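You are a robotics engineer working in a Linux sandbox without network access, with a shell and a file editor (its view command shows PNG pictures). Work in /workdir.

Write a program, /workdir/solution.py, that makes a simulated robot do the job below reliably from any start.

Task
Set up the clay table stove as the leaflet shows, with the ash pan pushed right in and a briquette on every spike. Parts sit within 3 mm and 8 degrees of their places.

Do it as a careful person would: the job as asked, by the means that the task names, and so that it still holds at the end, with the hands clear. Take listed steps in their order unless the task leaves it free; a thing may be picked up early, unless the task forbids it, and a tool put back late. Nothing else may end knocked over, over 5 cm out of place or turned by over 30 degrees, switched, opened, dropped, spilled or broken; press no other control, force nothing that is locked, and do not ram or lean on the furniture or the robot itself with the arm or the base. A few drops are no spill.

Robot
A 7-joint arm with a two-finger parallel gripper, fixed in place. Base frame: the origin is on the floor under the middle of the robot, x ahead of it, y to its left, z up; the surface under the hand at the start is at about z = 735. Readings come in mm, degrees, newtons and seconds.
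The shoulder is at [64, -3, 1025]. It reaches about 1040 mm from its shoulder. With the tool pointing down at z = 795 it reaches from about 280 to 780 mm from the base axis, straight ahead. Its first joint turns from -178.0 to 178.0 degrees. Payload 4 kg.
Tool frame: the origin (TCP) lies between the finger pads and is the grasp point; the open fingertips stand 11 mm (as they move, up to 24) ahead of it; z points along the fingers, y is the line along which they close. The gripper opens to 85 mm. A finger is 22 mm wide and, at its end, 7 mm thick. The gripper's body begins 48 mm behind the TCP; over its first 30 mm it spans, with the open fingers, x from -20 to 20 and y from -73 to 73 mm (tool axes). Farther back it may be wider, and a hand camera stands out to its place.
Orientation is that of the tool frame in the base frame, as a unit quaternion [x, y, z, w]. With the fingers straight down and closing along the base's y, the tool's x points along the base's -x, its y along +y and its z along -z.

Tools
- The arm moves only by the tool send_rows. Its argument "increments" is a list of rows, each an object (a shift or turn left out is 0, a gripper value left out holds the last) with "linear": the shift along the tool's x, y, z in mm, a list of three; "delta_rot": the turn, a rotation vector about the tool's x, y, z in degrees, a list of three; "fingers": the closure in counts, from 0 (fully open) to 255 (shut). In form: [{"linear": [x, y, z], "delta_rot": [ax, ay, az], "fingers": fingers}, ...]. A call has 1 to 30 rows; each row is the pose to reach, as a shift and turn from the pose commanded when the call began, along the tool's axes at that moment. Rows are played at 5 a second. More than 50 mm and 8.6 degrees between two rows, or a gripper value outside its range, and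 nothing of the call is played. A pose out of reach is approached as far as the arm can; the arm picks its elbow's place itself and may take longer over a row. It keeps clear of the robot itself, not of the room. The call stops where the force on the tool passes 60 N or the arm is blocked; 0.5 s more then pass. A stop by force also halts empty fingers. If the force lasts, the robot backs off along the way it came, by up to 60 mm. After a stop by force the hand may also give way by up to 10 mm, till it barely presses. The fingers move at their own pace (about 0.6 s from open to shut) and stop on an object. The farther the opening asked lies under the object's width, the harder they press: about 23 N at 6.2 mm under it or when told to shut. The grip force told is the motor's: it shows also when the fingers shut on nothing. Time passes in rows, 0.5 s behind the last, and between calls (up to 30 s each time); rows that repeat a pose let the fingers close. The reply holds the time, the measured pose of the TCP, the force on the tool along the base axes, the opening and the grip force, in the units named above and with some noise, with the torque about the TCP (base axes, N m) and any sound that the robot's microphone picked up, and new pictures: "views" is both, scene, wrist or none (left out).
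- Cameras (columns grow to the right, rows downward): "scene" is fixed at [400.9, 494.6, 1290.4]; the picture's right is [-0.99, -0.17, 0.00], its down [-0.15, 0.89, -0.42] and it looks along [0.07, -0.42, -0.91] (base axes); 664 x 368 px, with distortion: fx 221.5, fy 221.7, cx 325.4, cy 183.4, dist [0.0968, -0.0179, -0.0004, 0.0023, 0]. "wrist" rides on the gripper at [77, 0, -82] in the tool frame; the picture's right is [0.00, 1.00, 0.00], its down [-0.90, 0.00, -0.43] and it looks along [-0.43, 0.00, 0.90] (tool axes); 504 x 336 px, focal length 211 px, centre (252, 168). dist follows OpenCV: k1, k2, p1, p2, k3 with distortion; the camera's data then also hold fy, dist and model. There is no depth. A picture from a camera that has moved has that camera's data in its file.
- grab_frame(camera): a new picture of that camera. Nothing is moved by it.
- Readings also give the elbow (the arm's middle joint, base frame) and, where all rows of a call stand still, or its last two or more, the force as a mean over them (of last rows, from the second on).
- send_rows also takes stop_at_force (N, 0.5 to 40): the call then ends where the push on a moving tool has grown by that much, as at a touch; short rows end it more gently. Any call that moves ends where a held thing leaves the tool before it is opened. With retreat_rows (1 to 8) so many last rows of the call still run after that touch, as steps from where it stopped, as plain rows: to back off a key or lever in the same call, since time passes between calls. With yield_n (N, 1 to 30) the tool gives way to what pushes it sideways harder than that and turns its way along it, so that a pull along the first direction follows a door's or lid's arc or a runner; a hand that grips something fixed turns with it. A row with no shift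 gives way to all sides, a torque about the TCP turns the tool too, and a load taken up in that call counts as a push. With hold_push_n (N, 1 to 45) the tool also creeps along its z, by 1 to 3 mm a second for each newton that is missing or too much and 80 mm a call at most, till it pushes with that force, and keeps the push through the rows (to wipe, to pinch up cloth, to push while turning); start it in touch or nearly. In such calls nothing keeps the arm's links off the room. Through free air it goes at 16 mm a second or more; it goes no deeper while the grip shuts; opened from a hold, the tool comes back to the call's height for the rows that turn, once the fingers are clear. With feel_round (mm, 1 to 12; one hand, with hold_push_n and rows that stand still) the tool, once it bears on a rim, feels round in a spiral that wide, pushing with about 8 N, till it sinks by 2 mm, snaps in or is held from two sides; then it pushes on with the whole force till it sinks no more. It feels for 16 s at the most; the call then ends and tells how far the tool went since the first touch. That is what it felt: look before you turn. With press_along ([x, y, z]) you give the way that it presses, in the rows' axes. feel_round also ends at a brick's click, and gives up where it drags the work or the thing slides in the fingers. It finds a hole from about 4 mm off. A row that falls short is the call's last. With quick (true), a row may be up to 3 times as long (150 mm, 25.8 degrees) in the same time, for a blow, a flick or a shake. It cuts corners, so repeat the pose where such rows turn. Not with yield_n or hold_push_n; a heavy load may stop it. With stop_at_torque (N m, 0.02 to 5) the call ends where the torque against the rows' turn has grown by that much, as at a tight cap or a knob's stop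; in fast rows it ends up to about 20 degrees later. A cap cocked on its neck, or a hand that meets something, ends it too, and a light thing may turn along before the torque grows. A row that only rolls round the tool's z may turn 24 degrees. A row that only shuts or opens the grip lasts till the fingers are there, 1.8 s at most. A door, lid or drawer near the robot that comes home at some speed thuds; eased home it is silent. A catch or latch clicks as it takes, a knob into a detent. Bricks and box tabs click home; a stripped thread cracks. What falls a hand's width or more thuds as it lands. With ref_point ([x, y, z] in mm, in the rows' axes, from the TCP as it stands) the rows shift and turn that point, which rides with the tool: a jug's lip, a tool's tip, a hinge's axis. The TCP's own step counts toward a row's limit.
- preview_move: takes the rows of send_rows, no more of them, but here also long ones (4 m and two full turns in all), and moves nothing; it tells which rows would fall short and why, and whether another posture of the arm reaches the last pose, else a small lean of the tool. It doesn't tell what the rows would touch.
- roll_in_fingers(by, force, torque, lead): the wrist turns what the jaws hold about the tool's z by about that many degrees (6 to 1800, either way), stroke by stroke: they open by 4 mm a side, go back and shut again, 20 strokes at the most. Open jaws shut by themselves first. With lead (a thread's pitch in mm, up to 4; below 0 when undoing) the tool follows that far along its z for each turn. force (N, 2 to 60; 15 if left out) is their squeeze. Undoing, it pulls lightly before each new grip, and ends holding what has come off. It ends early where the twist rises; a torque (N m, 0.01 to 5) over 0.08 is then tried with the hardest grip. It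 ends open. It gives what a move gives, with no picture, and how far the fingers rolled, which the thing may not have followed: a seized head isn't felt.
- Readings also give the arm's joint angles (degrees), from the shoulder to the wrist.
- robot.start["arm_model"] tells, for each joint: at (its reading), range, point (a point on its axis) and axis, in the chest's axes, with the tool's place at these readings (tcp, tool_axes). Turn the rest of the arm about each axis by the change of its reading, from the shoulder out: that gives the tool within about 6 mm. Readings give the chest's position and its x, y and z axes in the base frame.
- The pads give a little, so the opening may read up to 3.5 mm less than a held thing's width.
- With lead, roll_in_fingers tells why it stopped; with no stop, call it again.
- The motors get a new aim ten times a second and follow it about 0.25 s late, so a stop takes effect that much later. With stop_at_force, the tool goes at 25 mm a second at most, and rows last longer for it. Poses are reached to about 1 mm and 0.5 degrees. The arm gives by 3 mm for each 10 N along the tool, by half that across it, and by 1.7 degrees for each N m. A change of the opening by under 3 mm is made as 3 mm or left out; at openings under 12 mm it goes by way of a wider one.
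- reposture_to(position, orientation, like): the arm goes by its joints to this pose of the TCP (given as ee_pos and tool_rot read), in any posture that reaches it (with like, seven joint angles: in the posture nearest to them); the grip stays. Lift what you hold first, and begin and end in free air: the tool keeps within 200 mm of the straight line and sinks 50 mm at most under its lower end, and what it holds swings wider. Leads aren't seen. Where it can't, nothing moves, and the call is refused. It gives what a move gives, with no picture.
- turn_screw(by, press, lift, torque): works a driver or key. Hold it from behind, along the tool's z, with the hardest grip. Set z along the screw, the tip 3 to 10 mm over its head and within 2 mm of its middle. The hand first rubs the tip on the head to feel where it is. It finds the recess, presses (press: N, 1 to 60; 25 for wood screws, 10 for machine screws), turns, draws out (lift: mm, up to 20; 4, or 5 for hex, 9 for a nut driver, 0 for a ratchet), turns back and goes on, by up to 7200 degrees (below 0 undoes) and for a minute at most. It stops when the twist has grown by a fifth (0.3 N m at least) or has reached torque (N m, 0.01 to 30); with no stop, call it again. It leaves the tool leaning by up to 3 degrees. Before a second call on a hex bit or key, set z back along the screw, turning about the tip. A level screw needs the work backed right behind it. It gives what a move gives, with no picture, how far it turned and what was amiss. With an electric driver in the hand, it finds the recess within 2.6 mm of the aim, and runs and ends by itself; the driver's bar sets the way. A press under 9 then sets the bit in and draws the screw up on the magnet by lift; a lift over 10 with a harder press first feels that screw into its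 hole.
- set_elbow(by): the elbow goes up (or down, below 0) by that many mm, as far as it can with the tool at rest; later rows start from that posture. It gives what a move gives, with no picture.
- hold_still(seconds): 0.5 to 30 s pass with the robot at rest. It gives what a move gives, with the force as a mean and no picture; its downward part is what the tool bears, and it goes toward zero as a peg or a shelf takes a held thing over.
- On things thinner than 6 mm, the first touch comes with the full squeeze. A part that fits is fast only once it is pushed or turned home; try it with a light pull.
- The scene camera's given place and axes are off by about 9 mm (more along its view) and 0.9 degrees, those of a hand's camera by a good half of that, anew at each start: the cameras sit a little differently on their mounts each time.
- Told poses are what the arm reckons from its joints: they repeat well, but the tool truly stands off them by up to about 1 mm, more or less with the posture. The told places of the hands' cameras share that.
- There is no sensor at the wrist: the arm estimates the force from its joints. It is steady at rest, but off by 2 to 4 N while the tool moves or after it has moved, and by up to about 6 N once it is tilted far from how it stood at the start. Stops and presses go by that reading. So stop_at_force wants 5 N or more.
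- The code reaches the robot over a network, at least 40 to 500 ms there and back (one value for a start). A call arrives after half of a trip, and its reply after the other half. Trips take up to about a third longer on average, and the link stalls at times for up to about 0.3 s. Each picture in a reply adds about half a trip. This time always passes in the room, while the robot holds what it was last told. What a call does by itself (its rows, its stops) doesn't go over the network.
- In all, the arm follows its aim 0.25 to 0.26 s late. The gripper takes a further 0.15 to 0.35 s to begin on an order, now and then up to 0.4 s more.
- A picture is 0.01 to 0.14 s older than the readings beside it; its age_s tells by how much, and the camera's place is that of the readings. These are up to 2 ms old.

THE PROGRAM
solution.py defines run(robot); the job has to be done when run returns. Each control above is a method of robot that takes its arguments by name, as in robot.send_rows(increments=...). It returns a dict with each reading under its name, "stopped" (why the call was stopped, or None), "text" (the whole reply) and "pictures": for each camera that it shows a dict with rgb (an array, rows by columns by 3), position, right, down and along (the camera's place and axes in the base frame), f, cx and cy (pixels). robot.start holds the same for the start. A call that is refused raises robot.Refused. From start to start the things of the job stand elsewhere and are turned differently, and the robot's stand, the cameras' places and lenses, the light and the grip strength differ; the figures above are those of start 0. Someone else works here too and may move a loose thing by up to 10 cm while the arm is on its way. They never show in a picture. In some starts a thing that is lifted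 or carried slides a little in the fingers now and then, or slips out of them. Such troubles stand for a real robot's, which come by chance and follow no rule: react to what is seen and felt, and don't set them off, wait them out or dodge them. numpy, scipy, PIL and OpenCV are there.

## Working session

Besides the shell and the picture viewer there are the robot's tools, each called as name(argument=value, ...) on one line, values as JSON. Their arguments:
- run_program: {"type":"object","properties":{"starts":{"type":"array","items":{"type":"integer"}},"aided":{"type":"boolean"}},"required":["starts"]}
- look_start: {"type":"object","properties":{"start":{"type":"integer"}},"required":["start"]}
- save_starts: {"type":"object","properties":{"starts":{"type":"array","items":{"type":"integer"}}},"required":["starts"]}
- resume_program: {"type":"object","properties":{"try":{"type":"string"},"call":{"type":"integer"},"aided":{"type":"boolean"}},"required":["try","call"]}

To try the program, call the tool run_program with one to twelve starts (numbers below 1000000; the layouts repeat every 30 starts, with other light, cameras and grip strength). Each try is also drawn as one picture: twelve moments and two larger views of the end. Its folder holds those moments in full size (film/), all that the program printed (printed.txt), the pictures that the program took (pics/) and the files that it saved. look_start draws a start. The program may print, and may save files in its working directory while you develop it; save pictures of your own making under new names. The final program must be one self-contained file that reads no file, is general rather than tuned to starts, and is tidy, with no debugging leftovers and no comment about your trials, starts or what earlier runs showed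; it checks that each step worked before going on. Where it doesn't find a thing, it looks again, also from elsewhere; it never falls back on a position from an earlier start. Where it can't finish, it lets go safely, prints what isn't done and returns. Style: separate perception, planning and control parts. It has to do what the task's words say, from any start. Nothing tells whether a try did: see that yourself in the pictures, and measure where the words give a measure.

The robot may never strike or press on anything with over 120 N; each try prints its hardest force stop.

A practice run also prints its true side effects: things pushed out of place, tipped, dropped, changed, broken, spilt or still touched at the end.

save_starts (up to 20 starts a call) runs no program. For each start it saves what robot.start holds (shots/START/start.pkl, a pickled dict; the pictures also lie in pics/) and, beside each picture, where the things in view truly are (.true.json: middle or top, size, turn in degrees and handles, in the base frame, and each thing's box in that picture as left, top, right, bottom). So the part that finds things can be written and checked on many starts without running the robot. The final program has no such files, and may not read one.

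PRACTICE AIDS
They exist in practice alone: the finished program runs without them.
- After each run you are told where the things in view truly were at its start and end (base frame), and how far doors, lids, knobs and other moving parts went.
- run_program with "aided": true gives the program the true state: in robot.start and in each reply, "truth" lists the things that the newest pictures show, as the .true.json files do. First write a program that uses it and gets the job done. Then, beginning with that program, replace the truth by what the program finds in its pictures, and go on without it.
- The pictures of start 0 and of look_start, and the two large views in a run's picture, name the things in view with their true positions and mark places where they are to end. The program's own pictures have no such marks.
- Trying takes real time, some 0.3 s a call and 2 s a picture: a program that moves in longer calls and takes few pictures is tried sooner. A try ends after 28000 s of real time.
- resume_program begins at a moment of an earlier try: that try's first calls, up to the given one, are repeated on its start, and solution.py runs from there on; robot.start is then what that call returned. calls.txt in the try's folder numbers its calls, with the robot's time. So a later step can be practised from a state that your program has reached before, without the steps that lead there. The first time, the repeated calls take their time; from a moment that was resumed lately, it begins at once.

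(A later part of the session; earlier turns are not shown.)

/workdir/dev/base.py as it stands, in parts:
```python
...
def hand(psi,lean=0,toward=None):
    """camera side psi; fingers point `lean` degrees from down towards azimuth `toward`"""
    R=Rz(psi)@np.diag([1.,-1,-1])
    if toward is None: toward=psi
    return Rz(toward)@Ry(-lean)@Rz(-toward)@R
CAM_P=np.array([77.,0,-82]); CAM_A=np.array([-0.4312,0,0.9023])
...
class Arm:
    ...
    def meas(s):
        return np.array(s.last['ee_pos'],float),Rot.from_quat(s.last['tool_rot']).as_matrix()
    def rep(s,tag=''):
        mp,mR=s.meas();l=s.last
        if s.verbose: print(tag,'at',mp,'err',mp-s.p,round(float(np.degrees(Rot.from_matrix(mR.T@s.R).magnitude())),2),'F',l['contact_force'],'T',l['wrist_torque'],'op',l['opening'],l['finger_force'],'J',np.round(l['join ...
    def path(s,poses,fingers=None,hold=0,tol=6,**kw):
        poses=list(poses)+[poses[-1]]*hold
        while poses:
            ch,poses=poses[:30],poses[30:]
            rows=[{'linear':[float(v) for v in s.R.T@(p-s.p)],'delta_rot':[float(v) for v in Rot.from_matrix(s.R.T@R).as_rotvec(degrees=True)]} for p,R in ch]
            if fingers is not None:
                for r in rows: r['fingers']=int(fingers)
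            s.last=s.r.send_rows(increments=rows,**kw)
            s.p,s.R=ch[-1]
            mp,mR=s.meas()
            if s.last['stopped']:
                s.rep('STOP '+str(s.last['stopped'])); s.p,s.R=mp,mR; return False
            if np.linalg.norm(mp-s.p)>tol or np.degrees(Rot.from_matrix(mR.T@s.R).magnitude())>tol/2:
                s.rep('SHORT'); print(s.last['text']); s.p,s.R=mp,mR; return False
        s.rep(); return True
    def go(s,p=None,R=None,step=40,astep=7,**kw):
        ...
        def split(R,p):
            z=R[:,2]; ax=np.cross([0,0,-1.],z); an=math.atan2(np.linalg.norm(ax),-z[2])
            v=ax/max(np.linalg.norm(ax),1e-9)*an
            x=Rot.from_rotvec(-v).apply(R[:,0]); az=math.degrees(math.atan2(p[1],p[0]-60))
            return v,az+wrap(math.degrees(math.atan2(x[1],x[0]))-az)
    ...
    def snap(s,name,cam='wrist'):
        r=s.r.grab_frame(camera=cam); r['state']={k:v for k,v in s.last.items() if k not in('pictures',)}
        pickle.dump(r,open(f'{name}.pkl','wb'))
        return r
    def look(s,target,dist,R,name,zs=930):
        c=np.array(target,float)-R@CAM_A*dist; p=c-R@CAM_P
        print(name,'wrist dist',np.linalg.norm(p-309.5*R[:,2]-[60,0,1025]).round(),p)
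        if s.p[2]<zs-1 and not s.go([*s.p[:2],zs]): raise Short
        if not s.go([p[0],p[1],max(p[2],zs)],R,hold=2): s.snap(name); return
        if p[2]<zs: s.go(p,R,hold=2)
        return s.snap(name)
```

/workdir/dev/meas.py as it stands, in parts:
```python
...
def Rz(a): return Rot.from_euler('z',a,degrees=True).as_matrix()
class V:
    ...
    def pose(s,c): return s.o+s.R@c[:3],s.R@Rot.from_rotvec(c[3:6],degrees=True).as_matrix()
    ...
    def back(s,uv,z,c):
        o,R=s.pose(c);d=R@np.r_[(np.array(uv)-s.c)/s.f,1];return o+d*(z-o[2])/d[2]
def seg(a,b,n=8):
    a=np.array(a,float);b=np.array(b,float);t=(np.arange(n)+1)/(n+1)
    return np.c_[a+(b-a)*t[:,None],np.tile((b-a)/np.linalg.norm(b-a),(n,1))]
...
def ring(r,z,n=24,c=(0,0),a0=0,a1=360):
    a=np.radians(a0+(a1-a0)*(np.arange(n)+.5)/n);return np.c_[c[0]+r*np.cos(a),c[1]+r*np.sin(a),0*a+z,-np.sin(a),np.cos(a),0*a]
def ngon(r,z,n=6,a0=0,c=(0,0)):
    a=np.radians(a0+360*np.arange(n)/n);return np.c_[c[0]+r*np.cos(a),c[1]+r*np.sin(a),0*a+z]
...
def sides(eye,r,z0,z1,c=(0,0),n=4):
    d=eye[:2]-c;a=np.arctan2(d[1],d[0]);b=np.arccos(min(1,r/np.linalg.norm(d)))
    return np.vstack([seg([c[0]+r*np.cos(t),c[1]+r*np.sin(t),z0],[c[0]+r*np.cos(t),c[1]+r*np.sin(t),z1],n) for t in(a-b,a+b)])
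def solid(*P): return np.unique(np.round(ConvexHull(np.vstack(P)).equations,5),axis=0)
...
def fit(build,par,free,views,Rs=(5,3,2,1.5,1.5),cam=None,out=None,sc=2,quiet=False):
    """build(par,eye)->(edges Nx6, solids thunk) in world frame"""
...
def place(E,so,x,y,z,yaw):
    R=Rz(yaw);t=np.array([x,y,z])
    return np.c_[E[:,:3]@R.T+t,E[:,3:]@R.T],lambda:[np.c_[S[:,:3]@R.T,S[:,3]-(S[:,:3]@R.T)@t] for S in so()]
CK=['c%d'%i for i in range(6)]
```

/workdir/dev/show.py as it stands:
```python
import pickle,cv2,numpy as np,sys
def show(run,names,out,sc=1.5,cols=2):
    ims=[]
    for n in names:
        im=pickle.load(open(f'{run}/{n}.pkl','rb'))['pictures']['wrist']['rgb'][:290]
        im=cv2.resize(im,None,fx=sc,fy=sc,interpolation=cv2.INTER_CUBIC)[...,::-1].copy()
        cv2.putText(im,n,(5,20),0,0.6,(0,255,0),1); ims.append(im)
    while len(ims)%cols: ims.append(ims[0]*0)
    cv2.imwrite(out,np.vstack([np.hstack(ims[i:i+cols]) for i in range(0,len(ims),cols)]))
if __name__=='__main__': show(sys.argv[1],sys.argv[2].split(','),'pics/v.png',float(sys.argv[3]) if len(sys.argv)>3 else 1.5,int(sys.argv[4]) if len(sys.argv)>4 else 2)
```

View /workdir/pics/v.png

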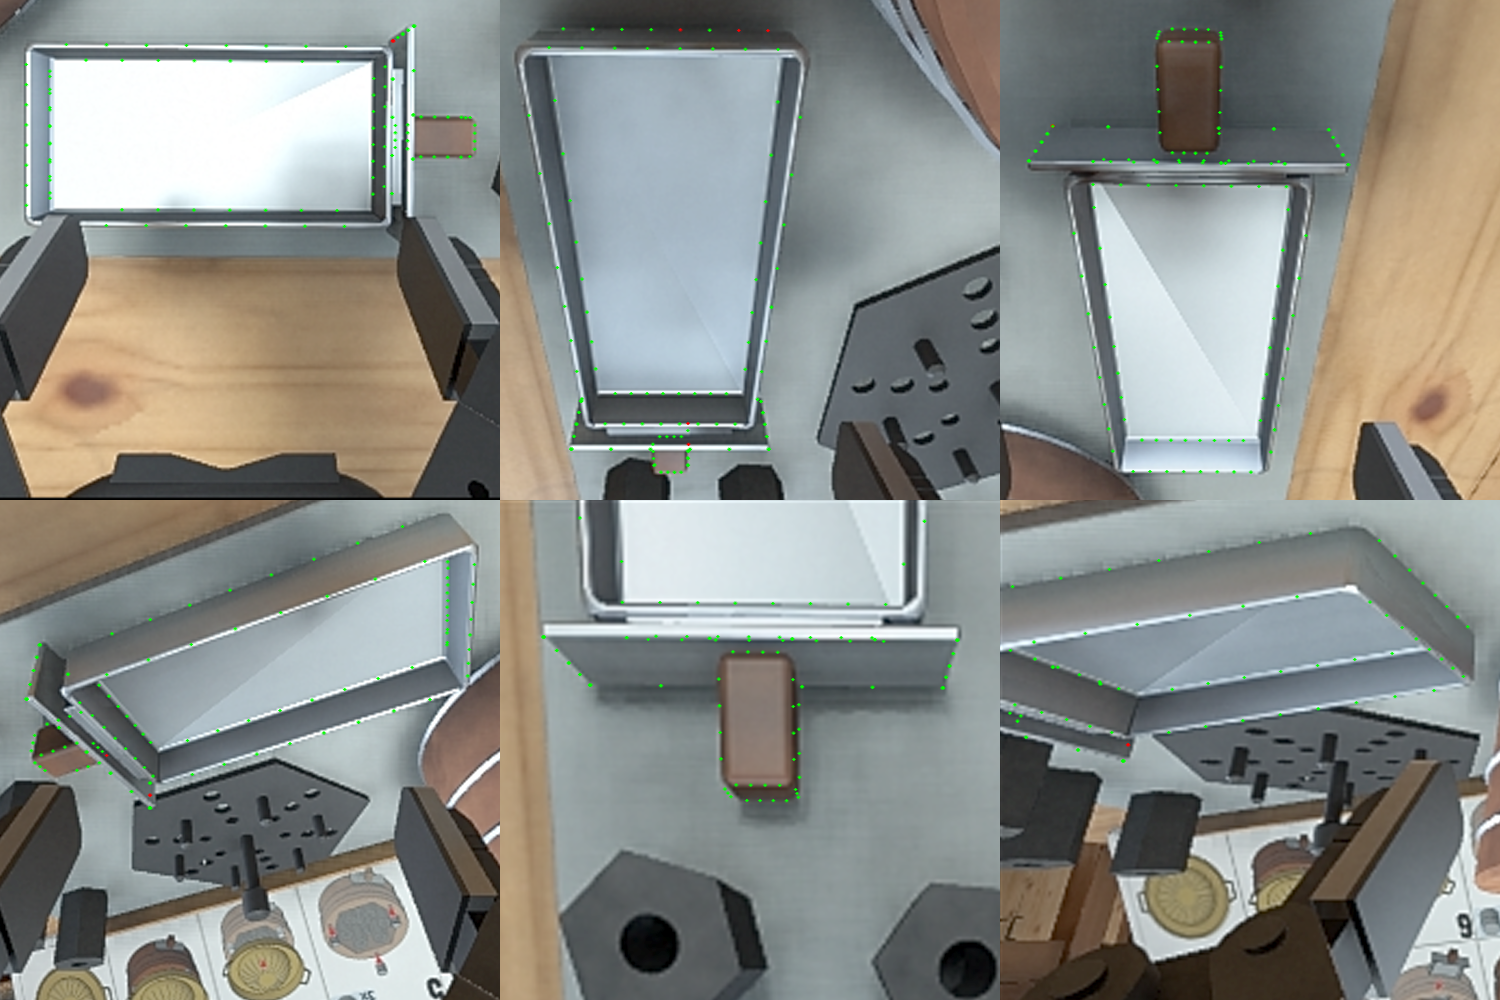

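View /workdir/pics/v1.png

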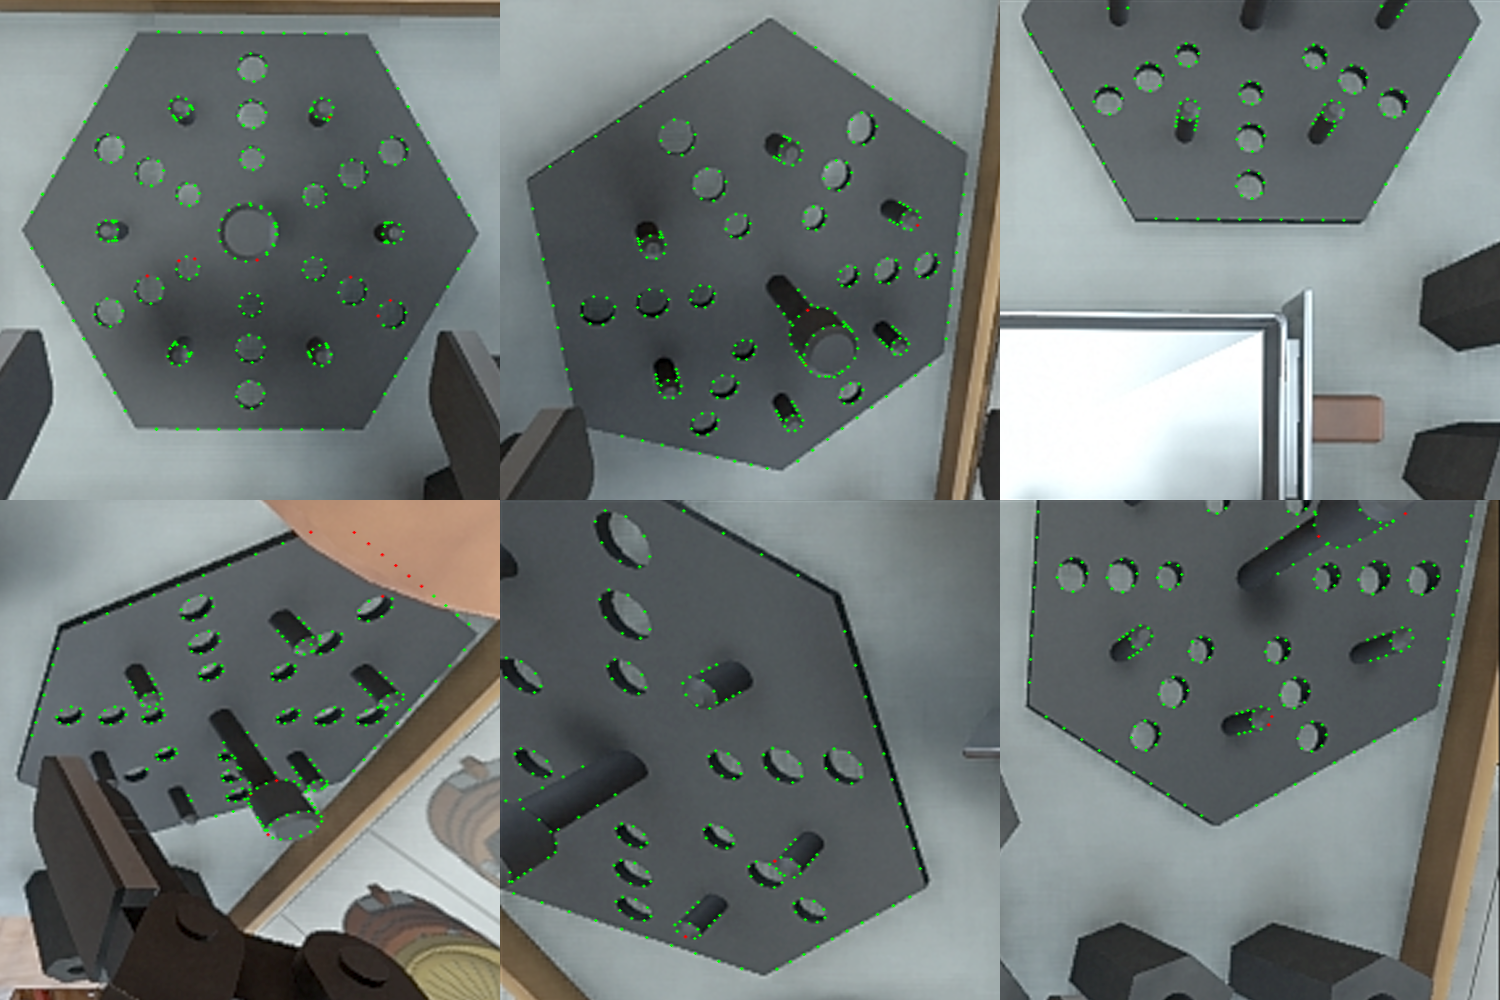

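```bash
cd /workdir/dev; cat > m4.py <<'EOF'
from meas import *
r='/workdir/runs/006_start0/'
VS=lambda s:[V(r+n+'.pkl',True) for n in s.split()]
cal=dict(zip(CK,[4.34,.97,-4.63,.04,.52,-.16]))
c=np.array(list(cal.values()))
v=VS('pan_a')[0]
for uv,z in [((212,1475),775),((218,1475),775),((233,1470),748),((262,1465),752),((345,1460),805),((230,1375),775),((266,1348),775),((240,1392),775),((282,1357),775)]:
    print(uv,v.back((np.array(uv)-[0,1218])/1.4,z,c)-[635,660,0])
def b(p,eye):
    eye=(eye-[p['x'],p['y'],0])@Rz(p['yaw'])
    E=[ring(p['Ro'],p['zo'],60),ring(p['Ri'],p['zi'],60),ring(p['Rf'],p['zf'],40),ring(p['Rd'],p['zf'],40),ring(p['Rb'],745,40)]
    for s in (1,-1):
        E+=[seg([s*p['hx'],-18,p['hz']],[s*p['hx'],18,p['hz']],6),seg([s*p['hx2'],-18,p['hz']],[s*p['hx2'],18,p['hz']],6)]
        for t in(1,-1): E+=[seg([s*127,t*p['hy'],p['hz']],[s*139,t*(p['hy']-p['dy']),p['hz']],3)]
    def so():
        S=[solid(ngon(p['Rd']-1,750,16),ngon(62,782,16),ngon(30,801,16))]
        A,B,C,D=ngon(p['Ro'],p['zo'],24),ngon(p['Ri'],p['zi'],24),ngon(p['Rf'],p['zf'],24),ngon(p['Rb'],745,24)
        for i in range(24): k=[i,(i+1)%24];S.append(solid(A[k],B[k],C[k],D[k]))
        S.append(solid(C,D))
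        return S
    return place(np.vstack(E),so,p['x'],p['y'],0,p['yaw'])
par=dict(x=635,y=660,yaw=-90,Ro=126,zo=776,Ri=121,zi=776,Rf=115,zf=749,Rd=84,Rb=118,hx=145,hx2=139,hy=28,dy=3,hz=773,**cal)
par=fit(b,par,[k for k in par if k not in CK],VS('pan_a pan_b pan_c'),(4,3,3,2,1.5,1.5),out='/workdir/pics/v.png',sc=2)
def b(p,eye):
    E=[]
    for i,(x,y) in enumerate([(566,461),(508,372)]):
        q=np.array([x+p['x%d'%i],y+p['y%d'%i]]);E+=[ring(p['r1'],p['z'],16,q),sides(eye,p['r'],747,768,q,6)]
    return np.vstack(E),list
par=dict(r=12,r1=11.5,z=771,**{a+str(i):0 for a in 'xy' for i in range(2)},**cal)
par=fit(b,par,[k for k in par if k not in CK],VS('rest_a stove_c stove_d'),(3,2,1.5,1.5),out='/workdir/pics/v2.png')
def b(p,eye):
    rr=lambda z:p['r0']+(p['r1']-p['r0'])*(z-745)/100
    def arc(z): 
        a=np.degrees(np.arcsin(p['w']/rr(z)));return ring(rr(z),z,12,(0,0),180-a,180+a)
    P=lambda s,z:[-np.sqrt(rr(z)**2-p['w']**2),s*p['w'],z]
    E=[arc(p['z0']),arc(p['z1']),ring(p['r1'],844.4,20,(0,0),120,240)]+[seg(P(s,p['z0']),P(s,p['z1'])) for s in(1,-1)]
    return place(np.vstack(E),list,672,294.3,0,0)
par=dict(r0=100,r1=113,w=43,z0=757,z1=787,**cal)
par=fit(b,par,['r0','w','z0','z1'],VS('stove_c stove_d ash_d'),(4,3,2,1.5,1.5),out='/workdir/pics/v1.png')
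cv2.imwrite('/workdir/pics/v.png',np.vstack([cv2.imread('/workdir/pics/v.png'),cv2.imread('/workdir/pics/v1.png')[60:400]]))
EOF
python3 m4.py
```

```text
(212, 1475) [-99.68  73.99 775.  ]
(218, 1475) [-95.76  70.06 775.  ]
(233, 1470) [-86.86  75.38 748.  ]
(262, 1465) [-62.23  56.9  752.  ]
(345, 1460) [ -7.07  -8.46 805.  ]
(230, 1375) [-22.57 142.33 775.  ]
(266, 1348) [ 23.75 140.21 775.  ]
(240, 1392) [-27.49 120.62 775.  ]
(282, 1357) [ 28.49 120.54 775.  ]
x=635.06 y=660.21 yaw=-89.34 Ro=124.92 zo=774.63 Ri=121.31 zi=774.60 Rf=114.19 zf=749.51(±0.2) Rd=84.85 Rb=117.19 hx=140.29 hx2=140.29 hy=32.05(±0.5) dy=8.79(±1.0) hz=776.60 | n 571 med 0.181
r=11.87 r1=11.02 z=770.82 x0=0.05 x1=-0.20 y0=-0.01 y1=0.14 | n 173 med 0.233
r0=104.20 w=42.91 z0=756.95(±0.2) z1=786.54 | n 148 med 0.178
```

View /workdir/pics/v.png

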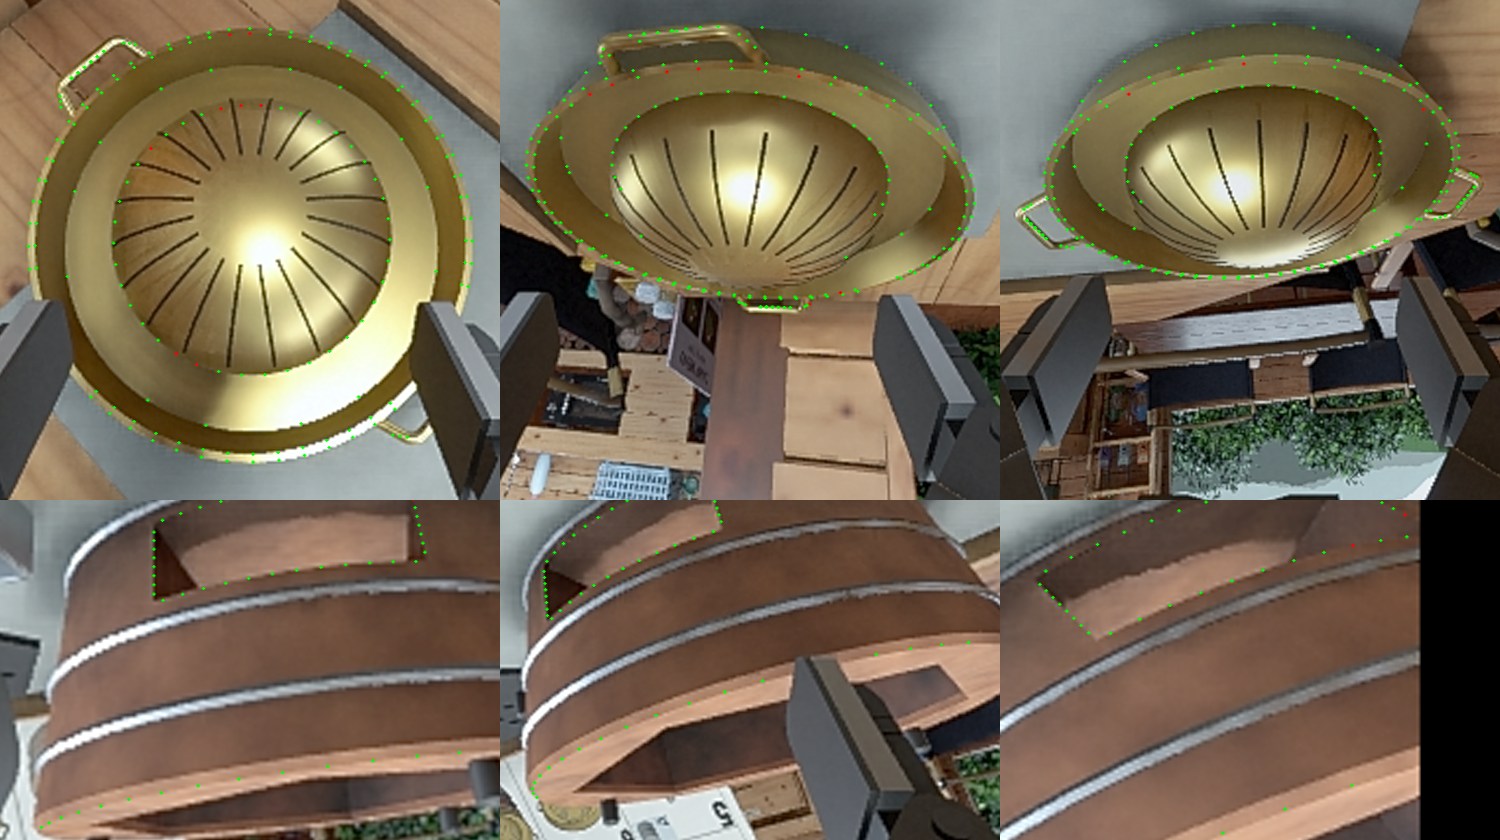

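```bash
cd /workdir; cat > dev/e3.py <<'EOF'
def run(robot):
    a=Arm(robot)
    def cnt(w): return int(round(255*(1-w/85)))
    def grip(c): a.go(fingers=c,hold=3)
    def tr(n,name):
        r=a.snap(name); print('   TRUTH',[(t['centre'],t['yaw'],t['tilt']) for t in r['truth'] if t['name']==n]); 
    def weigh():
        a.last=robot.hold_still(seconds=1); a.rep('weigh')
    S=np.array([672,294,0.])
    # gripper pictures at several openings
    a.go([500,200,1050],hand(90),fingers=0)
    for c in (0,40,80,120,160,200,230,255):
        grip(c); a.snap(f'fing{c}')
    a.snap('hand_scene','scene')
    # ash pan
    R=hand(90,15); tip=np.array([540,111-82.5,751.]); p=tip-24*R[:,2]
    a.go(p+[0,0,100],R,fingers=cnt(40),hold=2); a.snap('ash_pre')
    a.go(p,step=20,hold=2); a.snap('ash_at'); weigh()
    grip(255); tr('ash pan','ash_grip')
    a.go(p+[0,0,60],step=15,hold=2); weigh(); tr('ash pan','ash_lift')
    R2=hand(0,15); off=Rz(-90)@(p-[540,111,745])
    q=S+[-125-98.5,0,760]+off
    a.go([q[0]+20,q[1]-120,a.p[2]],hand(45,15),step=20)
    a.go([q[0],q[1],a.p[2]],R2,step=20); a.go(q,step=15,hold=2); tr('ash pan','ash_front')
    print(a.last['text'])
EOF
cat dev/base.py dev/e3.py > solution.py
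```

```text
(no output)
```

run_program(starts=[0], aided=true)

```text
start 0: the program ran to its end; ended at 36 s after 32 calls; force stops 0; side effects: mk ash is still touched; picture: runs/007_start0/film.png
truly, at the start (base frame, mm): ash pan middle [540.0, 111.0, 760.0], turned 0.0 degrees; spiked grate middle [702.0, 59.0, 776.0], turned -60.0 degrees; short charcoal briquette middle [506.0, -113.0, 771.0], turned 32.0 degrees; short charcoal briquette middle [595.0, -96.0, 771.0], turned -79.0 degrees; short charcoal briquette middle [665.0, -96.0, 771.0], turned -68.0 degrees; short charcoal briquette middle [735.0, -96.0, 771.0], turned -57.0 degrees; short charcoal briquette middle [520.0, -26.0, 771.0], turned -46.0 degrees; short charcoal briquette middle [588.0, -31.0, 771.0], turned -35.0 degrees; pan rest middle [566.0, 461.0, 758.0], turned 67.0 degrees; pan rest middle [460.0, 510.0, 748.0], turned 141.0 degrees; pan rest middle [508.0, 372.0, 758.0], turned -90.0 degrees; domed grill pan middle [635.0, 660.0, 775.0], turned -90.0 degrees
truly, at the end (base frame, mm): ash pan middle [448.0, 294.0, 775.0], turned -90.0 degrees; spiked grate middle [702.0, 59.0, 776.0], turned -60.0 degrees; short charcoal briquette middle [506.0, -113.0, 771.0], turned 32.0 degrees; short charcoal briquette middle [595.0, -96.0, 771.0], turned -79.0 degrees; short charcoal briquette middle [665.0, -96.0, 771.0], turned -68.0 degrees; short charcoal briquette middle [735.0, -96.0, 771.0], turned -57.0 degrees; short charcoal briquette middle [520.0, -26.0, 771.0], turned -46.0 degrees; short charcoal briquette middle [588.0, -31.0, 771.0], turned -35.0 degrees; pan rest middle [566.0, 461.0, 758.0], turned 67.0 degrees; pan rest middle [460.0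, 510.0, 748.0], turned 141.0 degrees; pan rest middle [508.0, 372.0, 758.0], turned -90.0 degrees; domed grill pan middle [635.0, 660.0, 775.0], turned -90.0 degrees; stove kit board middle [640.0, 294.0, 748.0], turned -90.0 degrees; clay table stove middle [672.0, 294.0, 801.0], turned -90.0 degrees
 21 75 -9 81 73]
 at [ 500.1  200.  1050. ] err [0.1 0.  0. ] 0.26 F [1.1, -1.3, -0.6] T [0.31, 0.15, -0.04] op 45.1 0.1 J [37 24 21 75 -9 81 73]
 at [ 500.1  200.  1050. ] err [0.1 0.  0. ] 0.26 F [1.1, -1.2, -0.7] T [0.3, 0.16, -0.01] op 32.0 0.0 J [37 24 21 75 -9 81 73]
 at [ 500.1  199.9 1050. ] err [ 0.1 -0.1  0. ] 0.26 F [1.2, -1.2, -0.6] T [0.31, 0.17, 0.0] op 17.9 0.1 J [37 24 21 75 -9 81 73]
 at [ 500.1  200.  1050. ] err [0.1 0.  0. ] 0.26 F [1.3, -1.3, -0.6] T [0.31, 0.17, -0.01] op 8.3 0.0 J [37 24 21 75 -9 81 73]
 at [ 500.1  199.9 1050. ] err [ 0.1 -0.1  0. ] 0.26 F [1.2, -1.3, -0.7] T [0.32, 0.19, -0.02] op 0.0 17.2 J [37 24 21 75 -9 81 73]
 at [539.9  22.1 873.9] err [-0.1  -0.19 -0.28] 0.24 F [-1.1, -0.7, 0.3] T [0.34, -0.18, -0.05] op 40.0 0.1 J [  3  35  15  95 -28  57 117]
 at [540.1  22.7 774.1] err [ 0.1   0.41 -0.08] 0.24 F [-0.9, -1.4, 0.9] T [0.34, -0.08, -0.04] op 40.0 0.1 J [  0  45  12  99 -34  44 125]
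weigh at [540.2  22.6 774.3] err [0.2  0.31 0.12] 0.24 F [-1.0, -1.4, 0.9] T [0.36, -0.07, -0.06] op 40.0 0.1 J [  0  45  12  99 -34  44 125]
 at [540.2  22.7 774.3] err [0.2  0.41 0.12] 0.2 F [-1.0, -1.2, 1.1] T [0.29, -0.13, -0.04] op 17.9 22.5 J [  0  45  12  99 -34  44 124]
   TRUTH [([540.0, 111.0, 760.0], 0.0, 0)]
 at [540.6  22.3 834.4] err [0.6  0.01 0.22] 0.18 F [0.4, -1.1, -0.2] T [0.35, -0.02, -0.16] op 17.9 22.7 J [  2  38  14  97 -30  52 119]
weigh at [540.5  22.3 834.3] err [0.5  0.01 0.12] 0.18 F [0.4, -1.1, -0.1] T [0.35, -0.02, -0.16] op 17.9 22.2 J [  2  38  14  97 -30  52 119]
   TRUTH [([540.0, 110.0, 820.0], 0.0, 0)]
 at [379.4 174.3 834.3] err [-0.39  0.3   0.12] 0.25 F [0.2, -1.3, -0.7] T [0.18, 0.18, 0.05] op 17.9 23.3 J [ 38  22  18 134 -48  17  68]
 at [359.9 293.8 834.2] err [ 0.11 -0.2   0.02] 0.24 F [0.2, -1.2, -1.6] T [0.23, 0.16, -0.11] op 17.9 22.7 J [ 92  38  57 121 -43  31  -9]
 at [360.3 293.4 788.9] err [ 0.51 -0.6  -0.28] 0.07 F [-0.4, -1.8, 0.5] T [0.29, 0.1, 0.0] op 17.9 23.0 J [ 86  42  48 122 -51  24  -2]
   TRUTH [([448.0, 294.0, 775.0], -90.0, 0)]
t: 36.1
ee_pos: [360.3, 293.4, 788.9]
tool_rot: [0.992, 0.0, 0.13, 0.0]
contact_force: [-0.4, -1.8, 0.5]
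mean force: [-0.49, -1.66, 0.29]
wrist_torque: [0.29, 0.1, 0.0]
opening: 17.9
finger_force: 23.0
joint angles: [86.5, 42.0, 48.5, 122.5, -51.3, 24.4, -2.3]
elbow: [84.9, 284.1, 1334.1]
joints allow a turn about the tool's z of: [190.0, -290.0]
chest position: [-0.0, 0.0, 1024.9]
chest axes: [[1.0, 0.0, 0.0], [0.0, 1.0, 0.0], [0.0, 0.0, 1.0]]
```

```bash
cd /workdir; head -6 runs/007_start0/printed.txt | cut -c60-150; cat > dev/e4.py <<'EOF'
def run(robot):
    a=Arm(robot)
    def cnt(w): return int(round(255*(1-w/85)))
    def grip(c): a.go(fingers=c,hold=3)
    def tr(n,name):
        r=a.snap(name); print('   TRUTH',name,[(t['centre'],t['yaw'],t['tilt']) for t in r['truth'] if n in t['name']]); 
    def weigh():
        a.last=robot.hold_still(seconds=1); a.rep('weigh')
    S=np.array([672,294,0.])
    a.go(a.p+[135,0,0],step=10,stop_at_force=8); tr('ash pan','ash_in')
    a.go(a.p+[0,0,-3],hold=2); grip(cnt(40)); tr('ash pan','ash_rel')
    a.go(a.p+[-25,0,30]); R=hand(0,40)
    tip=S+[60-197-50-12,0,771]
    a.go(tip-24*R[:,2]+[-20,0,20],R,fingers=255,hold=2); a.go(tip-24*R[:,2],hold=2); tr('ash pan','ash_push0')
    a.snap('push_scene','scene')
    a.go(a.p+[62,0,0],step=5,stop_at_force=8); tr('ash pan','ash_push1'); print(a.last['text'])
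    a.go(a.p+[-30,0,10]); a.go(a.p+[0,0,130]); tr('ash pan','ash_done')
    # grate
    R=hand(30,15); tip=np.array([702,59,787.]); p=tip-24*R[:,2]
    a.go(p+[0,0,100],R,fingers=cnt(40),hold=2); a.snap('g_pre'); a.go(p,step=20,hold=2); weigh(); grip(255); tr('grate','g_grip')
    a.go(p+[0,0,125],step=20,hold=2); weigh(); tr('grate','g_lift')
    R=hand(0,15); p=S+[0,0,787+46]-24*R[:,2]
    a.go(p+[0,0,79],R,step=25,hold=2); tr('grate','g_over')
    a.go(p+[0,0,58],hold=2); tr('grate','g_over2')
    a.go(p+[0,0,-4],step=6,stop_at_force=6); tr('grate','g_down')
    grip(cnt(40)); a.go(a.p+[0,0,70],hold=2); tr('grate','g_done')
EOF
cat dev/base.py dev/e4.py > solution.py; tail -3 runs/007_start0/calls.txt
```

```text
, -0.8, -0.7] T [0.24, 0.11, -0.02] op 85.1 0.1 J [37 25 21 75 -9 82 73]
, -1.2, -0.6] T [0.3, 0.15, -0.02] op 85.1 0.1 J [37 24 21 75 -9 81 73]
1.2, -0.6] T [0.3, 0.16, -0.01] op 72.0 0.1 J [37 24 21 75 -9 81 73]
, -1.3, -0.6] T [0.32, 0.15, -0.02] op 57.9 0.1 J [37 24 21 75 -9 81 73]
1.3, -0.6] T [0.31, 0.15, -0.04] op 45.1 0.1 J [37 24 21 75 -9 81 73]
1.2, -0.7] T [0.3, 0.16, -0.01] op 32.0 0.0 J [37 24 21 75 -9 81 73]
30 34.5 s send_rows
31 36.1 s send_rows
32 36.1 s grab_frame
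```

resume_program(try="runs/007_start0", call=31, aided=true)

```text
start 0: the program ran to its end; ended at 79 s after 33 calls; force stops 0; side effects: none; picture: runs/008_start0/film.png
truly, at the start (base frame, mm): ash pan middle [540.0, 111.0, 760.0], turned 0.0 degrees; spiked grate middle [702.0, 59.0, 776.0], turned -60.0 degrees; short charcoal briquette middle [506.0, -113.0, 771.0], turned 32.0 degrees; short charcoal briquette middle [595.0, -96.0, 771.0], turned -79.0 degrees; short charcoal briquette middle [665.0, -96.0, 771.0], turned -68.0 degrees; short charcoal briquette middle [735.0, -96.0, 771.0], turned -57.0 degrees; short charcoal briquette middle [520.0, -26.0, 771.0], turned -46.0 degrees; short charcoal briquette middle [588.0, -31.0, 771.0], turned -35.0 degrees; pan rest middle [566.0, 461.0, 758.0], turned 67.0 degrees; pan rest middle [460.0, 510.0, 748.0], turned 141.0 degrees; pan rest middle [508.0, 372.0, 758.0], turned -90.0 degrees; domed grill pan middle [635.0, 660.0, 775.0], turned -90.0 degrees
truly, at the end (base frame, mm): ash pan middle [634.0, 294.0, 772.0], turned -90.0 degrees; spiked grate middle [672.0, 294.0, 822.0], turned -90.0 degrees; short charcoal briquette middle [506.0, -113.0, 771.0], turned 32.0 degrees; short charcoal briquette middle [595.0, -96.0, 771.0], turned -79.0 degrees; short charcoal briquette middle [665.0, -96.0, 771.0], turned -68.0 degrees; short charcoal briquette middle [735.0, -96.0, 771.0], turned -57.0 degrees; short charcoal briquette middle [520.0, -26.0, 771.0], turned -46.0 degrees; short charcoal briquette middle [588.0, -31.0, 771.0], turned -35.0 degrees; pan rest middle [566.0, 461.0, 758.0], turned 67.0 degrees; pan rest middle [460.0, 510.0, 748.0],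 turned 141.0 degrees; pan rest middle [508.0, 372.0, 758.0], turned -90.0 degrees; domed grill pan middle [635.0, 660.0, 775.0], turned -90.0 degrees; clay table stove middle [672.0, 294.0, 801.0], turned -90.0 degrees; stove kit board middle [640.0, 294.0, 748.0], turned -90.0 degrees; stove leaflet middle [920.0, -36.0, 868.0], turned -90.0 degrees
: [165.0, 295.8, 1305.1]
joints allow a turn about the tool's z of: [210.0, -320.0]
chest position: [-0.0, 0.0, 1024.9]
chest axes: [[1.0, 0.0, 0.0], [0.0, 1.0, 0.0], [0.0, 0.0, 1.0]]
stopped in row 13: the force on the tool changed by as much as was asked; the commanded pose now lies on the row's line, as far along as the tool got
 at [482.1 294.3 800. ] err [ 1.  -0.5 -0.7] 0.16 F [1.1, -0.7, 1.2] T [0.14, 0.35, 0.06] op 0.0 16.4 J [ 77  46  34 123 -52 -12  -3]
 at [481.1 293.8 930.7] err [ 0. -1.  0.] 0.19 F [0.5, -0.4, 1.7] T [-0.08, 0.28, 0.09] op 0.0 16.5 J [101  43  75 119 -47  20  -2]
   TRUTH ash_done [([634.0, 294.0, 772.0], -90.0, 0)]
 at [697.3  55.6 908.4] err [ 0.68 -0.29 -1.78] 0.35 F [0.6, 0.2, 0.8] T [0.05, 0.0, -0.1] op 40.0 0.1 J [ 22  46  40  74 -42  61  54]
 at [696.9  55.4 808. ] err [ 0.28 -0.49 -2.18] 0.41 F [-0.1, -0.8, 0.9] T [0.47, 0.07, -0.14] op 40.0 0.1 J [ 20  53  36  80 -49  50  61]
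weigh at [697.   55.5 808.2] err [ 0.38 -0.39 -1.98] 0.41 F [-0.2, -0.8, 0.8] T [0.48, 0.07, -0.15] op 40.0 0.0 J [ 20  53  36  80 -49  50  61]
 at [697.1  56.  808.2] err [ 0.48  0.11 -1.98] 0.33 F [-0.2, -1.2, 0.4] T [0.62, 0.18, -0.06] op 17.9 22.8 J [ 20  53  35  79 -49  50  62]
   TRUTH g_grip [([702.0, 59.0, 776.0], -60.0, 0)]
 at [697.2  54.8 933.2] err [ 0.58 -1.09 -1.98] 0.31 F [-0.6, -1.0, -3.2] T [0.29, 0.01, 0.16] op 17.9 22.9 J [ 22  45  41  71 -41  65  53]
weigh at [697.2  54.9 933.1] err [ 0.58 -0.99 -2.08] 0.31 F [-0.6, -1.0, -3.1] T [0.27, 0.02, 0.15] op 17.9 22.8 J [ 22  45  41  71 -41  65  53]
   TRUTH g_lift [([702.0, 58.0, 901.0], -60.0, 0)]
 at [665.6 293.  934.1] err [-0.19 -1.   -1.08] 0.31 F [1.1, -1.6, -3.6] T [0.5, 0.23, -0.06] op 17.9 22.7 J [ 51  52  54  62 -39  68  -5]
   TRUTH g_over [([672.0, 293.0, 902.0], -90.0, 0)]
 at [666.4 292.9 913.9] err [ 0.61 -1.1  -0.28] 0.31 F [0.1, -1.3, -2.8] T [0.22, 0.11, -0.11] op 17.9 22.3 J [ 51  54  53  64 -40  65  -5]
   TRUTH g_over2 [([672.0, 293.0, 881.0], -90.0, 0)]
 at [666.2 293.9 854.1] err [ 0.41 -0.1   1.92] 0.37 F [-0.5, -1.0, 2.8] T [0.2, 0.06, -0.01] op 17.9 23.0 J [ 52  57  51  68 -43  58  -2]
   TRUTH g_down [([672.0, 294.0, 822.0], -90.0, 0)]
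 at [666.  293.9 854.1] err [ 0.21 -0.1   1.92] 0.26 F [0.0, -1.3, 1.0] T [0.17, -0.02, 0.1] op 40.0 0.1 J [ 52  57  51  68 -43  58  -2]
 at [666.3 292.6 922.3] err [ 0.51 -1.4   0.12] 0.37 F [0.7, -0.4, 0.2] T [0.33, 0.37, 0.13] op 40.0 0.1 J [ 51  53  53  63 -39  66  -5]
   TRUTH g_done [([672.0, 294.0, 822.0], -90.0, 0)]
```

```bash
cd /workdir; tail -2 runs/008_start0/calls.txt; grep -E "TRUTH|STOP" runs/008_start0/printed.txt | cut -c1-260 | head -8; python3 - <<'EOF'
import re
s=open('dev/base.py').read()
s=s.replace("        s.rep(); return True","        s.rep()\n        if not kw.get('stop_at_force') and np.linalg.norm(s.last['contact_force'])<7: s.p=s.p+.5*(mp-s.p); s.R=s.R@Rot.from_rotvec(.4*Rot.from_matrix(s.R.T@mR).as_rotvec()).as_matrix()\n        return True")
s+='''
    def fine(s,p,R=None,**kw):
        p=np.array(p,float); R=s.R if R is None else R
        s.go(p,R,hold=1,**kw)
        for _ in range(2):
            e=p-s.meas()[0]
            if np.linalg.norm(e)<.35: break
            s.go(s.p+e,R,hold=1)
'''
open('dev/base.py','w').write(s)
EOF
cat > dev/e5.py <<'EOF'
def run(robot):
    a=Arm(robot)
    def cnt(w): return int(round(np.interp(w,[0,8.3,17.9,32,45.1,57.9,72,85],[255,230,200,160,120,80,40,0])))
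    def grip(c): a.go(fingers=c,hold=3)
    def tr(n,name,near=None):
        r=a.snap(name); T=[t for t in r['truth'] if n in t['name']]
        T.sort(key=lambda t:np.linalg.norm(np.array(t['centre'])-a.p))
        print('   TRUTH',name,[(t['centre'],t['yaw'],t['tilt']) for t in T[:1]],a.last['opening'],a.last['contact_force']); 
    a.verbose=False
    S=np.array([672,294,0.])
    a.go(a.p+[0,0,60],fingers=0)
    a.go([750,-60,960],hand(-120,20,0))
    # close look at the leaflet
    a.go([700,-160,1000],hand(-170,55,0))
    for nm,t in (('l4',[940,-190,925]),('l5',[870,115,800])):
        R=hand(-165,48,0); c=np.array(t)-R@CAM_A*135
        a.go(c-R@CAM_P-50*R[:,2],R); a.go(c-R@CAM_P,R,hold=2); a.snap(nm); a.go(a.p-60*R[:,2])
        break
    a.go([600,-100,950],hand(-60,10,0))
    B=[(520,-26,-46),(588,-31,-35),(506,-113,32),(595,-96,-79),(665,-96,-68),(735,-96,-57)]
    for i,((x,y,yaw),ang) in enumerate(zip(B,[0,60,300,120,240,180])):
        psi=(yaw+90+30)%60-30
        R=hand(psi,12); p=np.array([x,y,797-22.])-22.8*R[:,2]
        a.go([p[0],p[1],905],R,fingers=cnt(55),hold=1)
        if i<2: a.go(p+[0,0,70],hold=1); a.snap(f'b{i}_pre')
        a.fine(p); grip(255)
        a.go([p[0],p[1],915],hold=1)
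        if i<2: tr('briq',f'b{i}_lift')
        R=hand(0,12); p=S+[54*np.cos(np.radians(ang)),54*np.sin(np.radians(ang)),796+30]-22.8*R[:,2]
        a.go([p[0],p[1],915],R); a.fine(p+[0,0,27]); tr('briq',f'b{i}_over')
        a.go(p+[0,0,-3],step=6,stop_at_force=6); grip(cnt(42)); a.go([p[0],p[1],915],hold=1); tr('briq',f'b{i}_done')
    for i,((x,y,z),ang) in enumerate(zip([(508,372,771),(566,461,771),(460,510,761)],[30,270,150])):
        R=hand(30,15); p=np.array([x,y,z-17.])-23.8*R[:,2]
        a.go([p[0],p[1],915],R,fingers=cnt(50),hold=1); a.go(p+[0,0,70],hold=1); a.snap(f'r{i}_pre')
        a.fine(p); grip(255); a.go([p[0],p[1],915],hold=1); tr('rest',f'r{i}_lift')
        p=S+[99*np.cos(np.radians(ang)),99*np.sin(np.radians(ang)),845+9]-23.8*R[:,2]
        a.go([p[0],p[1],915],R); a.fine(p+[0,0,19]); tr('rest',f'r{i}_over')
        a.verbose=True; a.go(p+[0,0,-3],step=4,stop_at_force=6); a.verbose=False; grip(cnt(36)); a.go([p[0],p[1],925],hold=1); tr('rest',f'r{i}_done')
    a.go(fingers=0); a.look([672,294,830],230,hand(0,25),'stove_full')
EOF
cat dev/base.py dev/e5.py > solution.py
```

```text
63 78.7 s send_rows
64 78.7 s grab_frame
   TRUTH ash_in [([583.0, 294.0, 775.0], -90.0, 0)]
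   TRUTH ash_rel [([583.0, 294.0, 772.0], -90.0, 0)]
   TRUTH ash_push0 [([583.0, 294.0, 772.0], -90.0, 0)]
STOP stopped in row 13: the force on the tool changed by as much as was asked; the commanded pose now lies on the row's line, as far along as the tool got at [511.1 294.8 790.7] err [-8.47  0.8   1.31] 0.35 F [-1.4, -1.9, 1.6] T [0.27, 0.17, 0.22] op 0.0 13.3 
   TRUTH ash_push1 [([634.0, 294.0, 772.0], -90.0, 0)]
   TRUTH ash_done [([634.0, 294.0, 772.0], -90.0, 0)]
   TRUTH g_grip [([702.0, 59.0, 776.0], -60.0, 0)]
   TRUTH g_lift [([702.0, 58.0, 901.0], -60.0, 0)]
```

```bash
cd /workdir; sed -i 's/R@CAM_A\*135/R@CAM_A*150/; s/\[940,-190,925\]/[925,-190,915]/' dev/e5.py; cat dev/base.py dev/e5.py > solution.py; cd dev; python3 - <<'EOF'
from meas import *
a,b=V('/workdir/runs/004_start0/leaf1.pkl'),V('/workdir/runs/004_start0/leaf2.pkl')
c=np.array([5.4,1,-4.7,0,.3,-.1])
def ray(v,uv):
    o,R=v.pose(c);return o,R@np.r_[(np.array([503,335])-np.array(uv)/1.6-v.c)/v.f,1]
def tri(u1,u2):
    (o1,d1),(o2,d2)=ray(a,u1),ray(b,u2);t=np.linalg.lstsq(np.c_[d1,-d2],o2-o1,rcond=None)[0];return o1+d1*t[0]
print(tri((1226-806,176),(744,176)),tri((914-806,381),(418,381)))
EOF
```

```text
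[ 949.2  -143.56  962.52] [884.97  56.87 848.05]
```

resume_program(try="runs/008_start0", call=63, aided=true)

```text
start 0: the program ran to its end; ended at 282 s after 157 calls; force stops 0; side effects: none; picture: runs/009_start0/film.png
truly, at the start (base frame, mm): ash pan middle [540.0, 111.0, 760.0], turned 0.0 degrees; spiked grate middle [702.0, 59.0, 776.0], turned -60.0 degrees; short charcoal briquette middle [506.0, -113.0, 771.0], turned 32.0 degrees; short charcoal briquette middle [595.0, -96.0, 771.0], turned -79.0 degrees; short charcoal briquette middle [665.0, -96.0, 771.0], turned -68.0 degrees; short charcoal briquette middle [735.0, -96.0, 771.0], turned -57.0 degrees; short charcoal briquette middle [520.0, -26.0, 771.0], turned -46.0 degrees; short charcoal briquette middle [588.0, -31.0, 771.0], turned -35.0 degrees; pan rest middle [566.0, 461.0, 758.0], turned 67.0 degrees; pan rest middle [460.0, 510.0, 748.0], turned 141.0 degrees; pan rest middle [508.0, 372.0, 758.0], turned -90.0 degrees; domed grill pan middle [635.0, 660.0, 775.0], turned -90.0 degrees
truly, at the end (base frame, mm): ash pan middle [634.0, 294.0, 772.0], turned -90.0 degrees; spiked grate middle [672.0, 294.0, 822.0], turned -90.0 degrees; short charcoal briquette middle [698.0, 248.0, 822.0], turned 30.0 degrees; short charcoal briquette middle [665.0, 329.0, 832.0], turned -102.0 degrees; short charcoal briquette middle [645.0, 247.0, 822.0], turned -90.0 degrees; short charcoal briquette middle [619.0, 295.0, 822.0], turned -31.0 degrees; short charcoal briquette middle [726.0, 294.0, 822.0], turned -30.0 degrees; short charcoal briquette middle [702.0, 342.0, 822.0], turned -32.0 degrees; pan rest middle [672.0, 195.0, 858.0], turned 67.0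 degrees; pan rest middle [586.0, 343.0, 858.0], turned 141.0 degrees; pan rest middle [758.0, 343.0, 858.0], turned -90.0 degrees; domed grill pan middle [635.0, 660.0, 775.0], turned -90.0 degrees; clay table stove middle [672.0, 294.0, 801.0], turned -90.0 degrees; stove kit board middle [640.0, 294.0, 748.0], turned -90.0 degrees; stove leaflet middle [920.0, -36.0, 868.0], turned -90.0 degrees
   TRUTH b0_lift [([520.0, -26.0, 889.0], -46.0, 0)] 34.6 [0.1, -2.2, -0.1]
   TRUTH b0_over [([726.0, 294.0, 849.0], -30.0, 0)] 34.6 [0.3, -1.6, 0.2]
   TRUTH b0_done [([726.0, 294.0, 822.0], -30.0, 0)] 41.9 [0.6, -1.9, 1.1]
   TRUTH b1_lift [([588.0, -31.0, 890.0], -35.0, 0)] 34.6 [0.4, -0.9, 0.3]
   TRUTH b1_over [([698.0, 341.0, 848.0], -30.0, 0)] 34.6 [0.3, -0.6, 1.0]
   TRUTH b1_done [([700.0, 341.0, 822.0], -30.0, 0)] 41.9 [0.9, -0.8, 0.7]
   TRUTH b2_over [([698.0, 248.0, 848.0], 30.0, 1)] 34.9 [-0.2, -2.1, 1.0]
   TRUTH b2_done [([698.0, 248.0, 822.0], 30.0, 0)] 41.9 [0.2, -1.1, 2.0]
   TRUTH b3_over [([655.0, 341.0, 850.0], -90.0, 1)] 34.9 [0.1, -1.6, -0.8]
   TRUTH b3_done [([665.0, 329.0, 832.0], -102.0, 36)] 41.9 [0.8, -0.7, -0.2]
   TRUTH b4_over [([645.0, 247.0, 850.0], -90.0, 1)] 34.6 [0.5, -2.4, -0.6]
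   TRUTH b4_done [([645.0, 247.0, 822.0], -90.0, 0)] 41.9 [0.3, -1.0, 1.5]
   TRUTH b5_over [([618.0, 293.0, 849.0], -30.0, 0)] 34.6 [1.1, -1.4, 0.7]
   TRUTH b5_done [([619.0, 295.0, 822.0], -31.0, 0)] 41.9 [-0.2, -2.4, 0.3]
   TRUTH r0_lift [([507.0, 371.0, 897.0], -90.0, 0)] 23.7 [-1.5, -1.6, 0.3]
   TRUTH r0_over [([757.0, 343.0, 878.0], -90.0, 0)] 23.7 [0.0, -1.4, -0.3]
 at [752.3 340.2 876.6] err [-0.1  -0.22  2.61] 0.32 F [-1.2, -0.9, 4.6] T [-0.09, 0.06, -0.01] op 23.7 22.7 J [ 34  65  36  33 -36  72  15]
   TRUTH r0_done [([758.0, 343.0, 858.0], -90.0, 0)] 35.5 [-1.2, -1.5, 1.5]
   TRUTH r1_lift [([565.0, 460.0, 897.0], 67.0, 0)] 23.7 [-0.9, -0.8, 0.5]
   TRUTH r1_over [([672.0, 194.0, 877.0], 67.0, 0)] 23.7 [-1.3, -1.6, 2.5]
 at [667.1 192.6 876.1] err [0.43 0.68 2.11] 0.04 F [0.4, -0.7, 4.0] T [0.21, 0.14, 0.09] op 23.7 23.0 J [ 34  46  35  78 -38  52  40]
   TRUTH r1_done [([672.0, 195.0, 858.0], 67.0, 0)] 35.8 [-0.9, -0.4, 0.9]
   TRUTH r2_lift [([460.0, 509.0, 896.0], 141.0, 0)] 23.7 [0.1, -0.6, 1.4]
   TRUTH r2_over [([586.0, 344.0, 878.0], 141.0, 0)] 23.7 [0.6, -0.8, 0.6]
 at [581.  340.1 876.5] err [ 0.07 -0.32  2.51] 0.18 F [-0.3, -1.7, 5.5] T [0.17, 0.17, 0.03] op 23.7 22.8 J [ 55  45  39  82 -36  49  23]
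   TRUTH r2_done [([586.0, 343.0, 858.0], 141.0, 0)] 35.5 [-0.5, 0.4, 0.9]
stove_full wrist dist 575.0 [639.05 294.   953.14]
```

```bash
cd /workdir; python3 dev/show.py runs/009_start0 l4,b1_over,b3_over,r0_over,r1_over,stove_full 1.5
```

```text
(no output)
```

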